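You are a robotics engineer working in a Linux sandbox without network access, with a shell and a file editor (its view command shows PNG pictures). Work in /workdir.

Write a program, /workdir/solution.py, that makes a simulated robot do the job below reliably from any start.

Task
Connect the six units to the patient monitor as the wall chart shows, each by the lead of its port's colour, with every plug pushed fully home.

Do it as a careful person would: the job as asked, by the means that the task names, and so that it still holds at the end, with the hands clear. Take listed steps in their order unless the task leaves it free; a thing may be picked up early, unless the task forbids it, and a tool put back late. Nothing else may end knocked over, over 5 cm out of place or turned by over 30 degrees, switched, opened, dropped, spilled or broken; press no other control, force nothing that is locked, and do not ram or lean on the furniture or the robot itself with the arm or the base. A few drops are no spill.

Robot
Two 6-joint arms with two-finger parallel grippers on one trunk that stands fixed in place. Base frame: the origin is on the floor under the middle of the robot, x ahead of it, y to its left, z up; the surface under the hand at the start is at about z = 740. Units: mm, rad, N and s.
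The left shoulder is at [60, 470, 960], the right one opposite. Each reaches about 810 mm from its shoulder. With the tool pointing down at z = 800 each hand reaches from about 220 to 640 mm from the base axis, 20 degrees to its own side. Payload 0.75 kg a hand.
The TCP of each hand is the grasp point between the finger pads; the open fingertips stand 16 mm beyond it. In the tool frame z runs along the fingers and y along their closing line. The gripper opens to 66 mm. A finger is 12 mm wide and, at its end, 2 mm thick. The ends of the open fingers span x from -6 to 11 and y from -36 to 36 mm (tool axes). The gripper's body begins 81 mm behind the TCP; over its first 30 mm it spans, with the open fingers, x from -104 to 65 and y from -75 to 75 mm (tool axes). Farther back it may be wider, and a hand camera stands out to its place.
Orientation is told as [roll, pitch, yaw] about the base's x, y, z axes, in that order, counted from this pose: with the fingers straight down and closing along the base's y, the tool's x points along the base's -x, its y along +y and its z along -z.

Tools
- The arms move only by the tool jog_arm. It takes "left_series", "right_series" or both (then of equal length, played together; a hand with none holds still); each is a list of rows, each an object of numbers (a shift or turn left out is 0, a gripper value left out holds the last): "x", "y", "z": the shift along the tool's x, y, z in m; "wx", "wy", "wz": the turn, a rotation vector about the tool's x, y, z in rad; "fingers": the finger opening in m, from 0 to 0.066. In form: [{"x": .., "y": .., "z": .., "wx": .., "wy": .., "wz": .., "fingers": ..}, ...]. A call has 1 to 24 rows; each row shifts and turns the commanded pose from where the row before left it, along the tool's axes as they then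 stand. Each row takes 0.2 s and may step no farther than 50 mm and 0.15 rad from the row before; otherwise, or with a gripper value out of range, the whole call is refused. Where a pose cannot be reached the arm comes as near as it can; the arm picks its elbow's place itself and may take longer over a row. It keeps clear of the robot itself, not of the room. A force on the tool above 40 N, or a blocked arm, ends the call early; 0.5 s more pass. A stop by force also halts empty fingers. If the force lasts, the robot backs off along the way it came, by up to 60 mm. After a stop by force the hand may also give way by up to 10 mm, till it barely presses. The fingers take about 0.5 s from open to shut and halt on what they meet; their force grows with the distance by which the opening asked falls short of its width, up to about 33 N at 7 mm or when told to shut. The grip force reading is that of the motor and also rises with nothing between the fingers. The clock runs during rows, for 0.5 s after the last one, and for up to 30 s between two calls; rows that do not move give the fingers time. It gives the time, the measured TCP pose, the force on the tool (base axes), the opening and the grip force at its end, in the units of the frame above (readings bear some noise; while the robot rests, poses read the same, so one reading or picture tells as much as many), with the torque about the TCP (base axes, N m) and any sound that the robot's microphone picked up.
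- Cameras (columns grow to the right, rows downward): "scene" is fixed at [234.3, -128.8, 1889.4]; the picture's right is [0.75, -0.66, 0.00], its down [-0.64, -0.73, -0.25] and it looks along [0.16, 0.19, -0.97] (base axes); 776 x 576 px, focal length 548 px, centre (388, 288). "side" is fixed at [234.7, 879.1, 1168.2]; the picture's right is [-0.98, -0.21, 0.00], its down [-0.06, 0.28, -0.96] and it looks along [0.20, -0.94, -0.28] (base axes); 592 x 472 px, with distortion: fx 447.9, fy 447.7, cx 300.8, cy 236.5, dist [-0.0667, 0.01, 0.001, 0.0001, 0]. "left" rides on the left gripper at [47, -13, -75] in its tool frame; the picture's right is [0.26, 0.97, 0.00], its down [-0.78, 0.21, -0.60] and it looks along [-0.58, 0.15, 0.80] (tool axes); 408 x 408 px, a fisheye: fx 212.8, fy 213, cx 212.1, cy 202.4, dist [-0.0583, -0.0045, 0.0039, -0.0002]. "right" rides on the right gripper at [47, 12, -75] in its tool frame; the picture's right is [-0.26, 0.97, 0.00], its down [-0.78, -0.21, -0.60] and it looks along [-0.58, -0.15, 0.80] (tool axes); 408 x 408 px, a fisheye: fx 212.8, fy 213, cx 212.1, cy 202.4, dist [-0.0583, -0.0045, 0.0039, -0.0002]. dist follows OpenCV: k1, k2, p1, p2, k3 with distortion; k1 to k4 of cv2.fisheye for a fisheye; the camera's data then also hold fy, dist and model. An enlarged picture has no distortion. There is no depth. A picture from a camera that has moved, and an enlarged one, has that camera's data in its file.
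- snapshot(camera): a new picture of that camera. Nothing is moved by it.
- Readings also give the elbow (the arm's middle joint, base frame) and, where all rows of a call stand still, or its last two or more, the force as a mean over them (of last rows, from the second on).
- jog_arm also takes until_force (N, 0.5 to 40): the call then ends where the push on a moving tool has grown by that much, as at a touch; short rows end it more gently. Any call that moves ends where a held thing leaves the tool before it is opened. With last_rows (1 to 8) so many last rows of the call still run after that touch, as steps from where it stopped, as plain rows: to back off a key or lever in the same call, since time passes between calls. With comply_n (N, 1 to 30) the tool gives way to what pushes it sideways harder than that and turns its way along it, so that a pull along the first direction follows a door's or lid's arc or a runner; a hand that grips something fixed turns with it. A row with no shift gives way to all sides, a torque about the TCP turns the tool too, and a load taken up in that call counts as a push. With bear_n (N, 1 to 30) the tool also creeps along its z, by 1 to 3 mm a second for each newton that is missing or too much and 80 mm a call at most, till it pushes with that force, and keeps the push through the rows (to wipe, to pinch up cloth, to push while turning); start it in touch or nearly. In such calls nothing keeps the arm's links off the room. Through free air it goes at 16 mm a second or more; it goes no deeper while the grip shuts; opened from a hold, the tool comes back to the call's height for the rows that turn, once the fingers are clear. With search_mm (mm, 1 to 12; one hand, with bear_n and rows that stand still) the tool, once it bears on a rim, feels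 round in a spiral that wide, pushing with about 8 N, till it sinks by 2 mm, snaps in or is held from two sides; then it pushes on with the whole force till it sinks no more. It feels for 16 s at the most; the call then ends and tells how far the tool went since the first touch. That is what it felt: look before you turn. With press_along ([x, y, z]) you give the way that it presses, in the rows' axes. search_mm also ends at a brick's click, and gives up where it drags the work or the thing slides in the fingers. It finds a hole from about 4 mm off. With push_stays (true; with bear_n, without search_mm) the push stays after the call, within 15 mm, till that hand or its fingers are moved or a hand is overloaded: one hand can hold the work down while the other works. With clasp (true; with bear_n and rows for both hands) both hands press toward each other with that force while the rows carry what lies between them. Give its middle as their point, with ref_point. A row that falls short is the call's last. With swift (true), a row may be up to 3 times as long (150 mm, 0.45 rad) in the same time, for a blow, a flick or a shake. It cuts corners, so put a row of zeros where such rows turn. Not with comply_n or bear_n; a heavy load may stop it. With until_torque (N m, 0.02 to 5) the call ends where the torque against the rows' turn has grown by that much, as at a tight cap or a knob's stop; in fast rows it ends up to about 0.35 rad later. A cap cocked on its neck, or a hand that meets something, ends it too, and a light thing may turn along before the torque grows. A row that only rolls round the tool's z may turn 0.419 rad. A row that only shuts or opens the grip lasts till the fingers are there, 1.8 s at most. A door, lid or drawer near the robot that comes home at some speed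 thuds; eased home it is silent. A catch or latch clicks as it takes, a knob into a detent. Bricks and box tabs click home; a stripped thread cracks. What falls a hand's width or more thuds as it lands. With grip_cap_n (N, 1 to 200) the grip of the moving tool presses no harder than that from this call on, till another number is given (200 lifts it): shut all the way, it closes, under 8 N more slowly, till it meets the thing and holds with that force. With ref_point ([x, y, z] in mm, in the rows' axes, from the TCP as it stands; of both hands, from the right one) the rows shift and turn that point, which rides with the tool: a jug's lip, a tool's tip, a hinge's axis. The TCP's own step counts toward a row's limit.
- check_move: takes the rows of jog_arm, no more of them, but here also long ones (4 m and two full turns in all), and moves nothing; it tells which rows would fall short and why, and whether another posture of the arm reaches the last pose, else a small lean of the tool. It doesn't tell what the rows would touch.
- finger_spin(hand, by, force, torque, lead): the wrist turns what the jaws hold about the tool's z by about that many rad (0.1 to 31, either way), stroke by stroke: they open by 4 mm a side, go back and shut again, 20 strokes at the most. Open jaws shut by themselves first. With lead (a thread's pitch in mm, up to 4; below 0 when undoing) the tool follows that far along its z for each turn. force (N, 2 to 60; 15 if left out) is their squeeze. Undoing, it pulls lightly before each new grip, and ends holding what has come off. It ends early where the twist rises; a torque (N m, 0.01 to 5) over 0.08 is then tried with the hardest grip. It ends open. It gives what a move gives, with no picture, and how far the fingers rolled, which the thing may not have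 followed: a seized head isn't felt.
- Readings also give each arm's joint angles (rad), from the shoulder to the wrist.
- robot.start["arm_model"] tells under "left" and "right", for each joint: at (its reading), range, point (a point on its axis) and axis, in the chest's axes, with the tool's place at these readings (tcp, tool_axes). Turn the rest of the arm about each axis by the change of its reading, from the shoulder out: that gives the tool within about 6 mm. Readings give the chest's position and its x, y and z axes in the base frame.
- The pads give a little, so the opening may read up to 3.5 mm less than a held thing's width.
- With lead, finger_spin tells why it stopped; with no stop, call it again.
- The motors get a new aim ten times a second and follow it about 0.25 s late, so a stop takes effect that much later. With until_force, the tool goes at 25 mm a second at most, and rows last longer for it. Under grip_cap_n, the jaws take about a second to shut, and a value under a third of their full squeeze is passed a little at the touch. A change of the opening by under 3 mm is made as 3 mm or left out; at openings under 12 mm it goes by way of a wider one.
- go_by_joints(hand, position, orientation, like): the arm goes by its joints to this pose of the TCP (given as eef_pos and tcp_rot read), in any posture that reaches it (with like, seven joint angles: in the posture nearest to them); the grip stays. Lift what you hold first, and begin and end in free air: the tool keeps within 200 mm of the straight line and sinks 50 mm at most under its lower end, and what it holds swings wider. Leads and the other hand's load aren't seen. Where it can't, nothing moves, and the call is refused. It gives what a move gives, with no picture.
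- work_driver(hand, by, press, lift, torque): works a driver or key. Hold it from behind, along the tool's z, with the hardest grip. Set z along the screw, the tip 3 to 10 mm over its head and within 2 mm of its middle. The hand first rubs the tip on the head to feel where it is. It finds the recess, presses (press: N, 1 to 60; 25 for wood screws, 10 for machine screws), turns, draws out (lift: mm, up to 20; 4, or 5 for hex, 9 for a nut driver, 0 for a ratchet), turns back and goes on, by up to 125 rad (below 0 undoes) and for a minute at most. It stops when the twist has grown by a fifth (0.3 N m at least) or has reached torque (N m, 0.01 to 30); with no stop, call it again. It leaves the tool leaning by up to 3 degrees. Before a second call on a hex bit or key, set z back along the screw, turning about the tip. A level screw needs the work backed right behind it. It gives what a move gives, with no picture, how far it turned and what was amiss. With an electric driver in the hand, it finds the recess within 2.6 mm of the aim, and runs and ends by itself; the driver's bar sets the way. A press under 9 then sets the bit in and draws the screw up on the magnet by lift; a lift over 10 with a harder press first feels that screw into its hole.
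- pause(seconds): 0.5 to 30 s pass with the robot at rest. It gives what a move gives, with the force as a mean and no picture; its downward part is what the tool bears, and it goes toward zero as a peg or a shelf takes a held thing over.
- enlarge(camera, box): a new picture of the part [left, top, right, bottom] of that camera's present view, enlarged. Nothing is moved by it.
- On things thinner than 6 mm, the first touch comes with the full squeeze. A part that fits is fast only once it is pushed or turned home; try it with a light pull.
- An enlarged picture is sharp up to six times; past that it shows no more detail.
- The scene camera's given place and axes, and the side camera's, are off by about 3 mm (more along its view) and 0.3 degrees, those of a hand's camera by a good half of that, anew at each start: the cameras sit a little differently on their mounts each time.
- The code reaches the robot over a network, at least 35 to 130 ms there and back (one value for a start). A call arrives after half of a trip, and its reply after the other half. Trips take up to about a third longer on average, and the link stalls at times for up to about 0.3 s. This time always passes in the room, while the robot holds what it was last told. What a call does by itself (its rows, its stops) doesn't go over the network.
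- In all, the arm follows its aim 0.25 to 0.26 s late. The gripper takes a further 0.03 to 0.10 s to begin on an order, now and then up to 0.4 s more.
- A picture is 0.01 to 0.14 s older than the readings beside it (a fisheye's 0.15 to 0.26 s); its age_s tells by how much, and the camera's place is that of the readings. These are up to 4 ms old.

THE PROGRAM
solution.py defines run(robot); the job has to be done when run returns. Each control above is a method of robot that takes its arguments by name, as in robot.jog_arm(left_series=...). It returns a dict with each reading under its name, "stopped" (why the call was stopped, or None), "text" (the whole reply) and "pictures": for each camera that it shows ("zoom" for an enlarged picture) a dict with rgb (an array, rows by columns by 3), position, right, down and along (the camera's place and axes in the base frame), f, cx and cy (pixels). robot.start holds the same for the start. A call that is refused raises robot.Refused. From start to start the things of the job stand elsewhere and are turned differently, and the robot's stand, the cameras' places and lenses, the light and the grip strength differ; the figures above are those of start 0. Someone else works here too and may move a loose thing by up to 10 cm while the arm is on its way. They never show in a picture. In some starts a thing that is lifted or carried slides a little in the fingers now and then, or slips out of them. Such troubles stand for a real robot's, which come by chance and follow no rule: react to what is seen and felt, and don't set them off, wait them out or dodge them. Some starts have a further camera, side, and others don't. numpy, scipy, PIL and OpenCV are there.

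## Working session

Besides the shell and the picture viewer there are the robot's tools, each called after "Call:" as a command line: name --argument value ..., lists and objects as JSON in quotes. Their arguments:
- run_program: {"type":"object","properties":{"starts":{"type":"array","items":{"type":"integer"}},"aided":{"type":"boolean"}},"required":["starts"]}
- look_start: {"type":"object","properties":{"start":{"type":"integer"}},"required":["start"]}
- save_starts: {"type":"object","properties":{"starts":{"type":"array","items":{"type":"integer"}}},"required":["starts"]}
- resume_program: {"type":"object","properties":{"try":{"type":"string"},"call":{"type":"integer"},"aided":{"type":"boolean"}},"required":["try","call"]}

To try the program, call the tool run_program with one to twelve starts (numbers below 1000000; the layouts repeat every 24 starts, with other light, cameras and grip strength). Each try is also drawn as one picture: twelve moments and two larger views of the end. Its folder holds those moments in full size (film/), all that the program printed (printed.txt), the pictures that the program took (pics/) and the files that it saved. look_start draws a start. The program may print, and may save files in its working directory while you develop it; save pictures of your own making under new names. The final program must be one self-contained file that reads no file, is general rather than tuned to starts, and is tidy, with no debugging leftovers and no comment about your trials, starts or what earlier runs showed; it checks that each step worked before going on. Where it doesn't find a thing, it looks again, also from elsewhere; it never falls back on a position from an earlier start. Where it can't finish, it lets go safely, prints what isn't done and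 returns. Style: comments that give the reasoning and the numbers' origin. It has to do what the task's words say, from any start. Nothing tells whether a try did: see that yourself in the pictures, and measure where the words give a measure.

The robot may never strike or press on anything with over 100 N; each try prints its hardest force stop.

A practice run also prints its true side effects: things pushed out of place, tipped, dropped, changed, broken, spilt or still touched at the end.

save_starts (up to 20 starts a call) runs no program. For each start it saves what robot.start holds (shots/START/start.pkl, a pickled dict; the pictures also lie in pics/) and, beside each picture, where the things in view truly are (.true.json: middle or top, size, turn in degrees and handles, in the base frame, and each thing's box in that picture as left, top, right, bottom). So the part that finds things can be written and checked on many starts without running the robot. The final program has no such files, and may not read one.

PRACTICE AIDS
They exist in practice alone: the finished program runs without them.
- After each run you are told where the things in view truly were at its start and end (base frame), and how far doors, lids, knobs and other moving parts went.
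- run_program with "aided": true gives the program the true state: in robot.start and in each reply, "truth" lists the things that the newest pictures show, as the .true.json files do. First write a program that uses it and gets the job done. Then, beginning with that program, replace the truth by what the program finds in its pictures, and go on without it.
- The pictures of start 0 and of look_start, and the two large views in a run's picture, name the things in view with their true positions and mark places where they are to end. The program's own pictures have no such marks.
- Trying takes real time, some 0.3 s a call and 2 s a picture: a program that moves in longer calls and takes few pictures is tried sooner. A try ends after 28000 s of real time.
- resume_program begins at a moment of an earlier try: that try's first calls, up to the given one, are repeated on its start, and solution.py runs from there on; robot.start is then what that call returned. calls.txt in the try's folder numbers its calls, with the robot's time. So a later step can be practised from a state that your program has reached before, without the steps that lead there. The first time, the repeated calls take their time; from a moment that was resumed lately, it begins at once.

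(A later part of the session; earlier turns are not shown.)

```bash
cd /workdir && cat src/m6_ways.py
```

```text
from m5_scene import *

# ---------------------------------------------------------------- finding plugs, and ways to move them
RELEASE_OPENING = 28.  # clear of the neighbours on the monitor, 36 mm away
STANDOFF = 55.         # from this high over a plug the camera sees it clear of the fingers
LIFT = 18.             # clears other plugs; lifted higher, a short lead would draw its other plug in under the held one
OVER_CABLE = 5.        # fingertips this high pass over a lying cable
HIGH_GRIP = 6.5        # a plug rides up by about 3 mm when the hand pivots on it
PAD = np.array([5., 0, 8])  # the middle of what the pads touch of a plug, in the tool frame
GAP = 25.              # between tip and device while the port is sighted
# The middle of a carry: mm away from the devices, mm up, and the share of the turn that is made by then.
DETOURS = (0, 0, .3), (0, 0, .5), (45, 5, .5), (45, 5, .9), (45, 5, .1), (0, 70, .5), (100, 30, .5)
# q: the posture over the plug; spot: where to set it down on the way, if at all; then: the grip that takes it on from
# there, unless it is let go.
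Way = collections.namedtuple('Way', 'arm grip q spot then', defaults=(None, None))


def fingertips(opening):
    return lattice((0, 10), (-opening / 2 - 2, opening / 2 + 2), [15.5])


def underside(plug):
    return plug[2, 3] - np.abs(plug[2, :3]) @ (BODY - 2) - 2


class Grip(collections.namedtuple('Grip', 'tilt flipped across clear')):
    """The hand leans back by tilt degrees, towards the cable or (flipped) the tip, and is rolled against the plug by
    across degrees. The fingertips stay clear mm over the table."""

    @property
    def width(self):
        return 2 * (np.abs(turn([np.radians(self.across), 0, 0])[1]) @ (BODY - 2) + 2)

    def leaning(self, plug):
        return rolled(plug, np.radians(self.across))

    def opening(self, plug):
        """With more than 6 mm to spare on each side, the fingers would gather up cables. A hand that leans aside opens
        less, as its lower finger meets the table, and one that has to stay over a cable slips in closely."""
        return self.width + (7 if self.clear >= OVER_CABLE else 12 if abs(self.leaning(plug)[2, 1]) < .12 else 9)

    def pose(self, plug, table):
        """The middle of the pads on the middle of the body, as far down on it as the table allows."""
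        leaning, tips = self.leaning(plug), fingertips(self.opening(plug))
        R = Rotation.from_euler('yz', [-self.tilt, 180 * self.flipped], degrees=True).as_matrix() @ DOWN
        tool = leaning @ frame(R, [-.8 - (R @ PAD)[0], 0, 1 - BODY[2] - (tips @ R.T)[:, 2].min()])
        lean = abs(leaning[2, 1])  # the lower finger rises as it shuts, and the upper one must not pass over the plug
        lowest = min(table, underside(plug)) + min(self.clear, max(1.5, 9 - 16 * lean)) - 4.5 * lean
        return shifted(tool, max(0, lowest - apply(tool, tips)[:, 2].min()) * leaning[:3, 2] / leaning[2, 2])


def acrosses(colour, plug):
    """How to roll the hand against a plug: square to it if the hand then leans by 30 degrees at most, else over its
    corners."""
    roll = np.degrees(roll_of(plug))
    square = [across for across in ((0, 90, -90) if colour in ROUND else [0]) if abs(roll + across) <= 30]
    if square and abs(roll + square[0]) < 12:
        return square
    return square + [np.clip(roll, -most, most) - roll for most in ([0] if colour in ROUND else (30, 15, 0))
                     if most < abs(roll)]


def plugging_grips(colour, plug, name):
    """The hand stands 104 mm out towards the tall monitor, so it must lean back by 43 degrees there; from 48 degrees
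    on its camera would touch the table. The units are low and allow a steeper hand."""
    return [Grip(tilt, False, across, 1) for across in acrosses(colour, plug)
            for tilt in ([45] if name == 'monitor' else (45, 35, 25))]


def shifting_grips(colour, plug):
    """Any grip will do for laying a plug elsewhere. Those that lean aside reach plugs close to the robot's stand."""
    first = acrosses(colour, plug)[0]
    leans = ([(tilt, across) for across in acrosses(colour, plug) for tilt in (20, 0, 45, -25)]
             + [(tilt, first + side * more) for more in (12, 20, 28) for side in (-1, 1) for tilt in (0, 30)])
    return [Grip(tilt, flipped, across, HIGH_GRIP) for tilt, across in leans for flipped in (False, True)
            if abs(np.degrees(roll_of(plug)) + across) < 33]


def squared(held, most):
    """A held plug's frame, rolled towards the pads until it is at most so many rad off them."""
    pads = held[1, :3] * np.sign(np.cross(held[1, :3], -held[2, :3])[0])  # the way round that leaves the hand on top
    angle = np.arctan2(pads[2], pads[1])
    return rolled(held, angle - np.clip(angle, -most, most))


def for_port(colour, held):
    return squared(held, 0 if colour in ROUND else np.pi)


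def plug_points(colour):
    return np.array([[BODY[0] + TIP[colour], 0, 0], [BODY[0], 9, -7], [BODY[0], -9, -7], [-BODY[0] - RELIEF, 0, -3]])


def depth_in(corners, T):
    """How far a place lies within the outline of some points, seen from above; below 0 outside."""
    return cv2.pointPolygonTest(cv2.convexHull(np.float32(corners)[:, :2].copy()), T[:2, 3].tolist(), True)


def swung(T, angle):
    return [T @ upright([0, 0, 0], side * angle) for side in (-1, 1)]


class Leads(Bench):
    """What is known of the plugs, and the ways in which they can be moved."""

    def __init__(self, robot):
        super().__init__(robot)
        self.survey = None  # the latest whole picture of the table
        self.loose = {colour: [] for colour in COLOURS}  # each lead's loose plugs, as last seen

    def floor(self):
        """The bench's frame, at the height of a lying plug's middle."""
        return upright([*self.bench[:2, 3], self.table + BODY[2]], yaw_of(self.bench))

    def side(self, colour):
        return np.sign(self.devices[colour][1, 3] - self.bench[1, 3])

    def heading(self, colour, plug):
        """How far a plug is turned from the ports. A lead starts out pointing to its unit's side, so a plug that points
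        at the robot is taken to have come round by that side; turned on instead of back, it would twist its lead."""
        return self.side(colour) + wrap(yaw_of(plug) - yaw_of(self.bench) - self.side(colour))

    def arc(self, colour):
        """The corners of the area over which a connected lead hangs."""
        return [apply(self.port(colour, name), [x, 0, 0]) for name in (colour, 'monitor') for x in (0, -130)]

    def off_table(self, view, P):
        """Points that cannot show a loose plug: behind a device or a plug that is in, beyond the devices, past the
        table's ends, or under the robot's stand."""
        x, y, _ = np.moveaxis(apply(inv(self.floor()), P), -1, 0)
        return (self.hidden(view, P) | self.behind_seats(view, P) | (x > 40) | (np.abs(y) > 538)
                | (crosses_box(apply(STAND[0], view.eye), apply(STAND[0], P), [0, 0, 0], STAND[1]) < 1))

    def overlook(self, y):
        self.survey = self.face(apply(self.floor(), [-60, np.clip(y, -450, 450), 0]), [-180, -40, 300], [-120, 40, 360]).view()

    def spot_plugs(self, colour, fits):
        """Adds to fits the plugs that the survey hints at and an enlargement bears out, and takes the best of them
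        for the lead's loose plugs. Gives how many of these are still missing or in doubt."""
        def sure():
            return [fit.pose for fit in fits if fit.share > .84]

        def new(T, others, gap):
            return len(others) < wanted and all(norm((T - other)[:2, 3]) > gap for other in others)

        wanted = 2 - len(self.seats(colour))
        middle = apply(self.floor(), [-190, apply(inv(self.floor()), self.survey.eye)[1], 0])
        for hint in find_shapes(self.survey, PLUG_SHAPE, colour, middle, 300, self.off_table):
            if new(hint, sure(), 25):
                view = self.busy.view(hint[:3, 3], 75)
                for guess in find_shapes(view, PLUG_SHAPE, colour, hint[:3, 3], 105, self.off_table)[:3]:
                    if new(guess, sure(), 15):
                        fit = fit_loose(view, colour, guess, self.off_table)
                        note('  fit', colour, fit.hits, '%.2f' % fit.share, eul(fit.pose).round().astype(int).tolist())  # DEV
                        if fit.share > .55 and fit.hits > 55 and new(fit.pose, sure(), 15):
                            fits.append(fit)
        plugs = []
        for fit in sorted(fits, key=lambda fit: -fit.share):
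            plugs += [fit.pose] * new(fit.pose, plugs, 15)
        self.loose[colour] = plugs or self.loose[colour]
        return wanted - len(sure())

    def locate(self, colour):
        """The lead's loose plugs; they are looked for where they were last seen, then all along the table."""
        floor, fits = self.floor(), []
        expected = np.mean([(inv(floor) @ T)[1, 3] for T in self.loose[colour] or [self.devices[colour]]])
        for count, y in enumerate([expected] + sorted((-420, -250, -80, 80, 250, 420), key=lambda y: abs(y - expected))):
            self.overlook(y)
            if not self.spot_plugs(colour, fits) or count >= 2 and any(fit.share > .84 for fit in fits):
                break
        if not fits:
            raise Trouble(f'no loose {colour} plug was found')
        return self.loose[colour]

    def grasps(self, plug, grips, arms):
        """(way, the plug in the tool frame) wherever the open hand can go down on the plug."""
        plug = raised(plug, max(0, self.table - underside(plug)))
        for grip, arm in itertools.product(grips, arms):
            tool = grip.pose(plug, self.table)
            for q in arm.postures(tool):
                free = self.free(arm, 0, opening=grip.opening(plug))
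                path = abs(q[4]) > .15 and free(q[None])[0] and arm.follow(q, [raised(tool, STANDOFF)])
                if path and free(np.array(path)).all():
                    yield Way(arm, grip, path[-1]), inv(tool) @ plug

    def overhang(self, colour, plug):
        """How far a loose lead's loop, 150 mm behind its plug, would hang over the table's front edge, which runs
        280 mm or more before the monitor. From there it would pull the other plug down."""
        return max(0, -280 - apply(inv(self.floor()) @ plug, [-150, 0, 0])[0]) * (not self.seats(colour))

    def carry_path(self, arm, colour, q, held, goal, onward, leeway=0.):
        """Postures that take a held plug level and low to goal, from where it can go on to onward; or None.

        A lead's first plug, if it is bound for a unit and points that way, goes along the table before it turns in, so
        that its cable is not drawn across the second plug. No detour takes that one farther from the first than the two
        ends of its way do.
        """
        ends = arm.postures(onward[-1] @ inv(held))
        room = self.free(arm, 0, opening=RELEASE_OPENING, leeway=leeway)
        if not ends or not room(np.array(ends)).any():
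            return None
        start, floor = forward(arm.hand, q) @ held, self.floor()
        angle, points = self.heading(colour, goal) - self.heading(colour, start), apply(held, plug_points(colour))
        angles = [angle] * int(abs(angle) < 4.5) + [angle - 2 * np.pi * np.sign(angle)] * int(abs(angle) > 3.3)
        middle = (start + goal)[:3, 3] / 2
        detours = [(middle - away * floor[:3, 0] + [0, 0, up], share) for away, up, share in DETOURS]
        (x, y, _), (_, y_goal, _) = apply(inv(floor), np.array([start, goal])[:, :3, 3])
        if not self.seats(colour) and abs(y_goal) > MONITOR[1][1] and (y_goal - y) * (start[:3, 0] @ floor[:3, 1]) > 40:
            detours[:0] = [(apply(floor, [min(x + nearer, -80), y_goal, LIFT + 5]), share)
                           for share in (.4, .15, .8) for nearer in (30, 0, 70)]
        vias = []
        for angle in angles:
            vias += sorted((upright(point, yaw_of(start) + share * angle) for point, share in detours
                            if max(share, 1 - share) * abs(angle) < 3), key=lambda via: self.overhang(colour, via))
        for via in vias:
            if any(norm(via[:3, 3] - T[:3, 3]) > max(180, *norm(np.array([start, goal])[:, :3, 3] - T[:3, 3])) + 10
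                   for T in self.seats(colour)):
                continue
            path = arm.follow(q, [via @ inv(held), goal @ inv(held)])
            rest = path and arm.follow(path[-1], [T @ inv(held) for T in onward])
            if (rest and min(abs(q[4]) for q in rest) > (.12 if leeway else .2) and room(np.array(rest)).all()
                    and self.free(arm, 15, [q, path[-1]], 2 * BODY[1], points, leeway)(np.array(path)).all()):
                return path

    def approaches(self, arm, held, colour, name):
        """For carry_path: the plug's pose for the look at a port, and its poses from there until it is in. For the
        look it is held so high that the camera sees the plate below it, and a little aside, as its cable is.
        With a round tip, the hand may lean towards its shoulder, and so reach 100 mm farther across."""
        held = for_port(colour, held)
        reach, eye = BODY[0] + TIP[colour], apply(inv(held), arm.mount[:3, 3])
        rise = PLATE[1] / 2 + 5 + BODY[2] + (eye[2] + BODY[2]) * (BODY[0] + reach + GAP) / max(40, -eye[0] - BODY[0])
        for roll in np.radians((0, 15, 30, 45) if colour in ROUND else [0]):
            port = rolled(self.port(colour, name), -arm.side * roll)
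            yield (held, along(port, -reach - GAP, -6 * np.sign(eye[1]), min(rise, 95)),
                   [along(port, -reach - GAP), along(port, -BODY[0])])

    def landing(self, held, spot):
        """For carry_path: the poses that set a plug down on a spot, with plug and fingertips just off the table."""
        carried = squared(held, .4)
        tool = spot @ inv(carried)
        lowest = min(underside(tool @ held), apply(tool, fingertips(RELEASE_OPENING))[:, 2].min())
        spot = raised(spot, self.table + 1.5 - lowest)
        return carried, raised(spot, LIFT), [spot]

    def ways_in(self, colour, plug, name, arms, leans=2):
        """(cost, way) for the ways that take a plug to a port in one go."""
        for way, held in self.grasps(plug, plugging_grips(colour, plug, name), arms):
            for lean, approach in zip(range(leans), self.approaches(way.arm, held, colour, name)):
                path = self.carry_path(way.arm, colour, way.q, *approach)
                if path:
                    # Short ways are best, a square grip, and a well bent wrist at both ends, where it must be exact.
                    yield (np.abs(np.diff([way.q] + path, axis=0)).sum() + 15 * max(0, .45 - abs(way.q[4]))
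                           + 25 * max(0, .45 - abs(path[-1][4])) - .05 * way.grip.tilt + 2 * (way.q[4] < 0) + 3 * lean
                           + 5 * acrosses(colour, plug).index(way.grip.across)), way
                    break

    def spots(self, colour, plug, name):
        """Places on the open table for a plug, bare and near ones first; with each, where the plug would come to rest
        if it were let go, or None if it would spring round.

        A lead is a springy U. It turns its plug by 0.3 degrees for each mm that the plug is moved aside, or back along
        the U, until it trails behind it. It takes back nearly all of any other turn, and a quarter of the way.
        """
        floor, port, heading = self.floor(), self.port(colour, name)[:3, 3], self.heading(colour, plug)
        x, y, _ = np.clip(apply(inv(floor), plug[:3, 3]), [-230, -480, 0], [-40, 480, 0])
        spots = [floor @ upright([x + dx, y + dy, 0], heading + yaw)
                 for dx, dy, yaw in lattice(np.r_[-150:121:30], np.r_[-570:571:30], np.radians(np.r_[-180:180:20]))
                 if -231 < x + dx < -39 and abs(y + dy) < 481 and abs(wrap(heading + yaw)) < 2]
        for seat in self.seats(colour):  # the lead is known to span its two ports, and to reach to where it is
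            span = max(190, norm(seat[:3, 3] - port), norm((seat - plug)[:3, 3]) + 5)
            spots = [T for T in spots if norm((T - seat)[:3, 3]) < span]
        moves = np.array([(T - plug)[:3, 3] * [1, 1, 0] for T in spots])
        ahead, aside, _ = (moves @ level(plug)[:3, :3]).T
        natural = .005 * (aside + np.minimum(ahead, 0) * np.sign(heading) * (not self.seats(colour)))
        trailing = np.arctan2(aside * np.sign(natural), ahead) % (2 * np.pi) + .01
        natural = trailing * np.tanh(natural / trailing)
        strains = wrap(np.array([yaw_of(T) for T in spots]) - yaw_of(floor)) - heading - natural
        zones = np.array([apply(T, lattice(np.r_[-25:36:3], np.r_[-21:22:3], [-3])) for T in spots])
        vacated = (np.abs(apply(inv(along(level(plug), -15)), zones)) < [35, 14, 99]).all(-1)
        costs = (2500 * (self.survey.clutter(zones, colour) * ~vacated).mean(1) + .6 * norm(moves) + 70 * np.abs(strains)
                 + .3 * norm(plug[:3, 3] + moves - port) + [4 * self.overhang(colour, T) for T in spots])
        for arc in (self.arc(other) for other in self.colours if len(self.seats(other)) == 2):
            costs += 200 * ramp(np.array([depth_in(arc, T) for T in spots]), -15, 25)
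        for twin in self.loose[colour]:
            beside = (twin - plug)[:3, 3] * [1, 1, 0]
            if norm(beside) > 15:  # neither onto the other plug, nor across its strand
                costs += 10 * np.maximum(0, 42 - norm(moves - beside))
                costs += 2 * np.maximum(0, moves @ unit(beside)) * (norm(beside) < 90)
        kept = 1 - np.minimum(.25, 55 / (norm(moves) + 1))
        rests = [upright(plug[:3, 3] + share * move, yaw_of(plug) + share * angle + .15 * strain)
                 if abs(strain) < .45 else None for share, move, angle, strain in zip(kept, moves, natural, strains)]
        return [(spots[i], rests[i]) for i in np.argsort(costs)]

    def holds(self, plug, grips, arms):
        """(way, the plug in the tool frame, the posture with the plug just lifted) for each arm's best grips."""
        grasps = [grasp for arm in arms for grasp in itertools.islice(self.grasps(plug, grips, [arm]), 8)]
        return [(way, held, nearest(way.arm.hand, raised(forward(way.arm.hand, way.q), LIFT - STANDOFF), way.q))
                for way, held in sorted(grasps, key=lambda grasp: grips.index(grasp[0].grip))]

    def way_to(self, colour, holds, spot):
        """The first of the holds by which the spot can be reached, or None."""
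        return next((way._replace(spot=spot) for way, held, lifted in holds
                     if self.carry_path(way.arm, colour, lifted, *self.landing(held, spot))), None)

    def takers(self, colour, name):
        """The arms that reach a port."""
        square = inv(Grip(45, False, 0, 1).pose(self.floor(), self.table)) @ self.floor()
        return [arm for arm in self.arms if any(arm.postures(onward[-1] @ inv(held)) for held, _, onward
                                                in itertools.islice(self.approaches(arm, square, colour, name), 2))]

    def way_by_pivot(self, colour, plug, name, holds=None):
        """A way to a spot where the hand pivots on the plug into a grip that takes it to its port; or None."""
        takers = self.takers(colour, name)
        holds = holds or self.holds(plug, [grip for grip in shifting_grips(colour, plug) if not grip.flipped], takers)
        takers = [arm for arm in takers if any(way.arm is arm for way, _, _ in holds)]
        for spot, _ in self.spots(colour, plug, name) if takers else ():
            arms = [arm for arm in takers if all(any(self.ways_in(colour, T, name, [arm])) for T in swung(spot, .06))]
            onward = sorted(self.ways_in(colour, spot, name, arms), key=lambda option: option[0])
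            for way, held, lifted in holds if onward else ():
                path = self.carry_path(way.arm, colour, lifted, *self.landing(held, spot))
                for _, then in onward if path else ():
                    pivot = then.arm is way.arm and way.arm.follow(
                        path[-1], [then.grip.pose(spot, self.table), forward(way.arm.hand, then.q)])
                    if (pivot and norm(pivot[-1] - then.q) < .1 and min(abs(q[4]) for q in pivot) > .15
                            and self.free(way.arm, 0, opening=RELEASE_OPENING)(np.array(pivot)).all()):
                        return way._replace(spot=spot, then=then.grip)
        return None

    def way_by_release(self, colour, plug, name, holds=None):
        """A way to a spot where the plug is let go, and where an arm that reaches its port can take it even if it swings
        by 25 degrees; or None."""
        takers, least = self.takers(colour, name), 0 if holds else 40
        holds = holds or self.holds(plug, shifting_grips(colour, plug), self.arms)
        grips = [Grip(tilt, False, 0, HIGH_GRIP) for tilt in (20, 0, 45)]
        for spot, rest in self.spots(colour, plug, name) if holds else ():
            if (rest is not None and norm((spot - plug)[:2, 3]) >= least
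                    and all(any(self.grasps(T, grips, takers)) for T in swung(rest, .44) + [rest, spot])
                    and (way := self.way_to(colour, holds, spot))):
                return way
        return None

    def way(self, colour, plug, name):
        """The way that disturbs the lead least: straight in, else with a new grip on the way, else with the hand
        leaning far over, else by letting the plug go where a hand can take it better."""
        def way_in(leans):
            return min(self.ways_in(colour, plug, name, self.arms, leans), key=lambda option: option[0], default=[None])[-1]
        return (way_in(2) or self.way_by_pivot(colour, plug, name) or way_in(4)
                or self.way_by_release(colour, plug, name))

    def runs_into_unit(self, colour):
        """Whether a lead's plugs point so that its loop must lie on top of a unit."""
        points = np.reshape([apply(T, lattice(np.r_[-40:-191:-10], [0], [0])) for T in self.loose[colour]], (-1, 3))
        return any((np.abs(apply(inv(along(self.devices[name], 70)), points))[:, :2] < [40, HALF_WIDTH + 10]).all(1).any()
                   for name in self.colours)

    def way_off(self, colour):
        """(plug, way) that draws a loop off a unit: a plug goes towards the robot and turns along the table."""
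        plugs = sorted(self.loose[colour], key=lambda T: T[:3, 3] @ self.bench[:3, 0])
        for gain, plug in itertools.product((100, 70, 40), plugs):
            holds = self.holds(plug, shifting_grips(colour, plug), self.arms)
            for spot, _ in self.spots(colour, plug, colour):
                x, y, _ = (spot - plug)[:3, 3] @ self.bench[:3, :3]
                if (x < -gain and abs(y) < 65 and abs(self.heading(colour, spot)) < 1.6
                        and (way := self.way_to(colour, holds, spot))):
                    return plug, way
        raise Trouble(f'the {colour} lead cannot be drawn off the unit that it lies on')

    def strands(self, colour, point):
        """Poses along the stretches of a lead's cable that lie on bare table within some 250 mm of a point."""
        floor, strands = raised(self.floor(), 2.5 - BODY[2]), []
        y = np.clip(apply(inv(floor), point)[1], -330, 330)
        for dy in (0, -170, 170):
            self.overlook(y + dy)
            for middle in apply(floor, lattice((-90, -250), [y + dy], [0])):
                view = self.busy.view(middle, 90)
                strands += [raised(T, BODY[2] - 2.5) for T in find_shapes(view, CABLE_SHAPE, colour, middle, 105, self.off_table)
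                            if view.clutter(apply(T, lattice(np.r_[-12:13:3], np.r_[-15:-5:2, 7:16:2], [0]))).mean() < .2]
        self.overlook(y)
        return strands

    def way_by_cable(self, colour, plug, strands):
        """(strand, way) to draw a plug onto the open table by its cable; a cable can pull it, but hardly push it."""
        floor, seats = self.floor(), self.seats(colour)
        moves = lattice(np.r_[-120:241:20], np.r_[-160:161:20], [0]) @ floor[:3, :3].T
        x, y, _ = apply(inv(floor), plug[:3, 3] + moves).T
        zones = moves[:, None] + apply(level(plug), lattice(np.r_[-36:37:4], np.r_[-36:37:4], [-3]))
        costs = (1500 * self.survey.clutter(zones, colour).mean(1) + .3 * norm(moves) + 9 * np.maximum(0, 60 - norm(moves))
                 + 3 * np.maximum(0, np.abs(x + 135) - 35) + 3 * np.maximum(0, np.abs(y) - 400)
                 + self.rng.uniform(0, 60, len(moves)))
        for strand in sorted(strands, key=lambda T: norm((T - along(plug, -55))[:2, 3]))[:25]:
            holds = self.holds(strand, [grip._replace(clear=1.5) for grip in shifting_grips(colour, strand)], self.arms)
            pushes = np.maximum(0, moves @ unit((plug - strand)[:3, 3]))
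            for move in moves[np.argsort(costs + 2 * pushes)[:40 * bool(holds)]]:
                spot = shifted(strand, move)
                if (all(norm((spot - T)[:3, 3]) < max(120, norm((strand - T)[:3, 3]) + 5) for T in seats)
                        and (way := self.way_to(colour, holds, spot))):
                    return strand, way
        raise Trouble(f'the {colour} lead cannot be taken by its cable')
```

```bash
cd /workdir && cat src/m5_scene.py
```

```text
from m4_room import *

# ---------------------------------------------------------------- the bench
STAND = box(np.eye(4), [-400, -610, 0], [182, 610, 834], 8)  # the slab that carries the arms
OPEN = 66.
UNIT_PLACES = np.r_[-120:100:3.], np.r_[-620:-140:3., 140:620:3.]  # where units are looked for, beside the monitor
MONITOR = [0, -121, -40], [112, 121, 172]  # its corners, from the middle of its ports
DEPTH, HALF_WIDTH = 110., 34.  # of a unit
TOP = {'red': 116, 'blue': 92, 'yellow': 116, 'orange': 88, 'green': 66, 'black': 66}  # over the port, with cuff or button
PARK = np.array([0., -.45, 1.75, 0., 1.5, 0.])               # drawn back, clear of the bench and of the other arm


def label(name):
    return name if name == 'monitor' else name + ' unit'


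def sight_pose(arm, eye, target, towards, roll):
    """The tool pose that puts the camera at eye and the target in the direction towards (tool axes)."""
    line = unit(target - eye)
    level = unit(np.cross([0, 0, 1], line))
    R = turn(roll * line) @ Rotation.align_vectors([line, level], [unit(towards), [0, 1, 0]], [1e4, 1])[0].as_matrix()
    return frame(R, eye - R @ arm.mount[:3, 3])


def cables_before(view, device):
    """The colours that cross the upper part of a unit's face. Black cannot be told from its lettering."""
    P = apply(device, lattice([0], np.r_[-40:41], np.r_[18:61]).reshape(81, -1, 3))
    seen = view.inside(view.project(P)) & ~view.behind_fingers(view.project(P))
    return {colour for colour in HUE if cv2.erode(np.float32(view.cover(P, colour) * seen), np.ones((3, 3))).sum() > 15}


class Bench:
    """What is known of the monitor and the units, and moves that keep clear of them."""

    def __init__(self, robot):
        self.arms = [Arm(robot, hand) for hand in SHOULDER]
        self.calibration = Calibration(self.arms)
        self.devices = self.calibration.devices
        self.rng = np.random.default_rng(1)
        self.colours = []    # of the units, once they have been looked for
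        self.busy = None     # the arm that is out over the bench
        self.home = set()    # (colour, device) of the plugs that are in
        self.draped = set()  # the leads whose loops lie on a unit
        self.backed = None   # the monitor's pose once it stands against the rail

    @property
    def table(self):
        return self.calibration.table

    @property
    def bench(self):
        """The frame along which rail and wall run."""
        return self.devices['monitor'] if self.backed is None else self.backed

    def port(self, colour, name):
        return along(self.devices[name], 0, ROW[colour] if name == 'monitor' else 0)

    def seats(self, colour=None):
        """Poses of the plugs that are in."""
        return [along(self.port(*key), -BODY[0]) for key in sorted(self.home) if colour in (None, key[0])]

    def obstacles(self, margin):
        boxes = [STAND, box(np.eye(4), [-100, -900, 0], [1200, 900, self.table - 4], margin)]
        if 'monitor' not in self.devices:
            return boxes + [box(np.eye(4), [440, -900, 0], [1200, 900, 960], margin)]
        boxes += [box(self.devices['monitor'], *MONITOR, margin), box(self.bench, [130, -900, -40], [400, 900, 900], 0)]
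        boxes += [box(T, [-30, -9, -7], BODY, min(margin, 12)) for T in self.seats()]
        if self.colours:
            return boxes + [box(self.devices[c], [0, -35, -40], [112, 35, TOP[c]], margin) for c in self.colours]
        return boxes + [box(self.bench, [-50, -700, -40], [200, 700, 112], margin)]

    def hidden(self, view, P):
        """Whether a device stands between the camera and the points."""
        covered = np.zeros(P.shape[:-1], bool)
        for name, T in self.devices.items():
            centre, half = ([57, 0, 65], [55, 120, 105]) if name == 'monitor' else ([57, 0, 10], [55, 34, 50])
            covered |= crosses_box(apply(inv(T), view.eye), apply(inv(T), P), centre, half) < 1
        return covered

    def behind_seats(self, view, P):
        covered = np.zeros(P.shape[:-1], bool)
        for T in self.seats():
            covered |= crosses_box(apply(inv(T), view.eye), apply(inv(T), P), [0, 0, 0], BODY + 2) < 1
        return covered

    def free(self, arm, margin, ends=(), opening=None, held=None, leeway=0.):
        """A test of postures. The margin shrinks towards the ends of a move, which may lie close to things; a move
        that begins in touch with something may go no deeper."""
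        boxes, opening, tcps = self.obstacles(margin), opening or arm.opening, [links(arm.hand, q)[3] for q in ends]
        if ends:
            leeway = max(leeway, 1 - clearance(arm, ends[0], boxes, opening, held, 0)[0])

        def test(qs):
            share = np.min([np.ones(len(qs))] + [norm(links(arm.hand, qs)[3] - tcp) / 150 for tcp in tcps], 0)
            return arm.within(qs, .03) & (clearance(arm, qs, boxes, opening, held, share) > -leeway)
        return test

    def travel(self, arm, q, margin=25, opening=None):
        self.use(arm)
        for margin in (margin, margin / 3):
            route = plan(arm.q, q, self.free(arm, margin, [arm.q, q], min(arm.opening, opening or OPEN)), self.rng)
            if route:
                return arm.swing(route, rest=3, fingers=opening)
        raise Trouble(f'no free way for the {arm.hand} arm')

    def use(self, arm):
        """One arm at a time is out over the bench."""
        if self.busy not in (None, arm):
            self.travel(self.busy, PARK)
        self.busy = arm

    def arms_for(self, point):
        """The arm on the point's side first; near the middle, the one that is out already."""
        return sorted(self.arms, key=lambda arm: -arm.side * point[1] - 200 * (arm is self.busy))

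    def viewpoints(self, arm, target, low, high, count, margin, roll=.3):
        """Postures from which the camera, somewhere in the box low to high, sees the target past the fingers."""
        options = []
        for _ in range(count):
            towards = np.array([5, 0, 16]) - arm.mount[:3, 3] + self.rng.uniform([0, -12, 0], [18, 12, 0])
            T = sight_pose(arm, self.rng.uniform(low, high), target, towards, self.rng.uniform(-roll, roll))
            options += [q for q in arm.postures(T) if abs(q[4]) > .25]
        options = np.reshape(options, (-1, 6))
        return options[self.free(arm, margin, opening=OPEN)(options)] if len(options) else options

    def calibrate(self, arm, wanted=7):
        """Sights the monitor from the postures that tell most about the arm's errors."""
        count = 0
        for _ in range(2 * wanted):
            if count < 2:
                target = apply(self.devices['monitor'], [0, 0, 50]) if self.devices else np.array([520., 0, 820])
                options = self.viewpoints(arm, target, [170, -120, 960], [260, 120, 1060], 20, 70)
                q = min(options, key=lambda q: norm(q - arm.q) - 3 * np.sign(q[4]))
            else:
                monitor = self.devices['monitor']
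                target = apply(monitor, [0, 0, 55])
                options = self.viewpoints(arm, target, target + [-330, -230, 30], target + [-170, 230, 220], 80, 50, 1.)
                precision = np.linalg.inv(spread(.7, .7, .7, .003, .003, .003))
                q = max(options, key=lambda q: np.linalg.slogdet(
                    np.eye(6) + precision @ self.calibration.doubt('monitor', arm, q))[1] - .1 * norm(q - arm.q))
            self.travel(arm, q, 45)
            view = arm.view(target, 170 if count == 0 else 135)
            guess = find_row(view, self.table + PORT_HEIGHT)
            if guess is None:
                note('no row')  # DEV
                continue
            view.balance(apply(guess, lattice([0], np.r_[-100:101:4], np.r_[18:42:4])), 1 / (count + 1))
            fit = Fit(view, guess, spread(8, 4, 4, .07, .07, .07), device_model('monitor'))
            note(arm.hand, q, fit.hits, '%.2f' % fit.share, eul(fit.pose))  # DEV
            if fit.share > .7 and fit.hits > 200:
                self.calibration.add('monitor', fit)
                note('     ', np.degrees(arm.offsets), eul(self.devices['monitor']), self.table)  # DEV
                count += 1
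                if count == wanted:
                    return
        if count < 4:
            raise Trouble('the monitor was not found')

    def face(self, target, low, high):
        """Turns a camera on a target, by the nearest free posture that has it in a box relative to the target."""
        for count, arm in itertools.product((30, 200), self.arms_for(target)):
            options = self.viewpoints(arm, target, target + low, target + high, count, 30)
            if len(options):
                self.travel(arm, min(options, key=lambda q: norm(q - arm.q) - 3 * np.sign(q[4])), opening=OPEN)
                return arm
        raise Trouble('the cameras find no place to look from')

    def find_units(self, side):
        """Looks along one side of the monitor, further views following only while a unit is missing."""
        monitor = self.devices['monitor']
        for y, x in ((240, -250), (370, -250), (170, -170), (300, -170), (450, -220), (540, -250), (280, -300)):
            if sum((T[1, 3] - monitor[1, 3]) * side > 100 for T in self.devices.values()) == 3:
                return
            target = apply(monitor, [-15, side * y, 0])
            view = self.face(target, [x - 30, -60, 150], [x + 30, 60, 200]).view(target, 125)
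            for colour in COLOURS:
                if colour in self.devices:
                    continue
                guess = find_plate(view, monitor, colour, *UNIT_PLACES, self.port(colour, 'monitor'))
                if guess is not None:
                    fit = Fit(view, guess, spread(3, 3, 1, .004, .004, .2), device_model(colour))
                    note(colour, fit.hits, eul(inv(monitor) @ fit.pose))  # DEV
                    if fit.share > .7 and fit.hits > 55:
                        self.calibration.add(colour, fit)
                        self.draped |= cables_before(view, fit.pose)

    def sight(self, view, colour, name, reach, hidden):
        """Whether the view shows a device's plate within reach of where it was; if so, the device is placed anew."""
        port = self.port(colour, name)
        other = self.devices.get(colour, np.eye(4)) if name == 'monitor' else self.port(colour, 'monitor')
        found = find_plate(view, port, colour, np.r_[-reach:reach:3.], np.r_[-reach:reach:1.5], other)
        guesses = [] if found is None else [found @ inv(port) @ self.devices[name]]
        if name == 'monitor':
            row = find_row(view, self.table + PORT_HEIGHT)
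            turned = [nudge(T, np.r_[yaw * ROW[colour], 0, 0, 0, 0, yaw]) for T in guesses for yaw in (.2, -.2, .4, -.4)]
            guesses = [self.devices[name]] + guesses + [row] * (row is not None) + turned * (reach > 60)
        for guess, yaw in itertools.product(guesses, (.01, .06, .2) if name == 'monitor' else (.08, .3)):
            fit = Fit(view, guess, spread(4, 2.5, 1, .003, .003, yaw), device_model(name), hidden)
            note('port', name, fit.hits, '%.2f' % fit.share, eul(inv(self.devices[name]) @ fit.pose))  # DEV
            if fit.hits > 40 and fit.share > .62:
                self.devices[name] = level(fit.pose)
                return True
        return False

    def find_device(self, colour, name, aside=0):
        """Looks for a device where it was, then more widely and from elsewhere."""
        target = self.port(colour, name)[:3, 3]
        for reach, back, side in ((45, 150, aside), (120, 230, 0), (120, 200, 90), (120, 200, -90)):
            view = self.face(target, [-back - 40, side - 35, 150], [-back, side + 35, 200]).view(target, reach + 20)
            if self.sight(view, colour, name, reach, self.behind_seats):
                return view
        raise Trouble(f'the {colour} port of the {label(name)} was not found')

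    def slack(self, name):
        """How far a device stands before the rail; all are equally deep. A unit may bear on it by one corner."""
        corners = lattice([DEPTH], np.array([-1, 1]) * (MONITOR[1][1] if name == 'monitor' else HALF_WIDTH), [0])
        gaps = DEPTH - apply(inv(self.bench) @ self.devices[name], corners)[:, 0]
        return gaps.max() if name == 'monitor' else gaps.min()

    def fingertips_before(self, line, opening):
        """Brings a hand's fingertips before a device's face, ready to push along a line."""
        options = []
        for (rank, arm), tilt in itertools.product(enumerate(self.arms_for(line[:3, 3])), np.radians([45, 55, 35])):
            nose = frame((turn([0, -tilt, 0]) @ DOWN).T, [0, 0, 15.5])  # between the fingertips' front corners
            for q in arm.postures(along(line, -30) @ inv(nose)):
                path = arm.follow(q, [along(line, -8) @ inv(nose)])
                if path and self.free(arm, 3, opening=opening)(np.array(path)).all():
                    cost = norm(q - arm.q) + 25 * max(0, .4 - abs(q[4])) + 8 * abs(tilt - np.pi / 4) + 4 * rank
                    options.append((cost + 20 * (not arm.follow(q, [along(line, 45) @ inv(nose)])), arm, nose, q))
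        if not options:
            raise Trouble('a device that stands off the rail cannot be reached')
        _, arm, nose, q = min(options, key=lambda option: option[0])
        self.travel(arm, q, opening=opening)
        push = Push(arm, nose, line)
        push.line_up((16, 9, 2))
        return push

    def back_up_monitor(self):
        """Slides the monitor against the rail: pushed at an outer port it turns away at 14 N, and a plug takes up to
        25. Its ends are pushed by turns; each push brings the other end forward by a third as much."""
        ahead = np.median([yaw_of(T) for T in self.devices.values()])
        side = 1 if yaw_of(self.devices['monitor']) > ahead else -1
        for count in range(7):
            line = along(self.devices['monitor'], 0, 72 * side, 20)  # above the plugs
            push, force = self.fingertips_before(line, 18), 11
            while force < 21 and norm(push.arm.force) < 30 and push.tip[0] < 35:
                made = push.step(2, force)
                force += 3 if made < 1.5 else -1.5 * (made > 5)  # at speed it would strike the rail
            made = max(0, push.tip[0])
            note('backed monitor', push.tip.round(1))  # DEV
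            push.withdraw(40)
            if made > 2:  # it turns about a point some 135 mm from the push
                self.devices['monitor'] = along(line @ upright([made, 0, 0], -side * made / 135), 0, -72 * side, -20)
                self.find_device('blue', 'monitor')
            if count and made < 6:
                return
            side = -side

    def back_up(self, colour):
        """Slides a unit straight back until the rail holds it: it gives way to 2 N."""
        height = 13 * ((colour, colour) in self.home)  # just above its plug
        push = self.fingertips_before(raised(self.devices[colour], height), 30)
        while push.tip[0] < 130 and (push.step(8, 3) > 3 or push.step(2.5, 7) > 1.2):
            pass
        self.devices[colour] = along(push.line, max(0, push.tip[0] - 1), 0, -height)
        note('backed', colour, push.tip, 'slack %.0f' % self.slack(colour))  # DEV
        push.withdraw(40)

    def settle(self, colour, name):
        """Finds a device anew, and backs it up if a lead has drawn it off the rail."""
        self.find_device(colour, name)
        if name == 'monitor' and self.slack(name) > 15:
            self.back_up_monitor()
        elif name != 'monitor' and self.slack(name) > (25 if (colour, name) in self.home else 8):
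            self.back_up(name)
```

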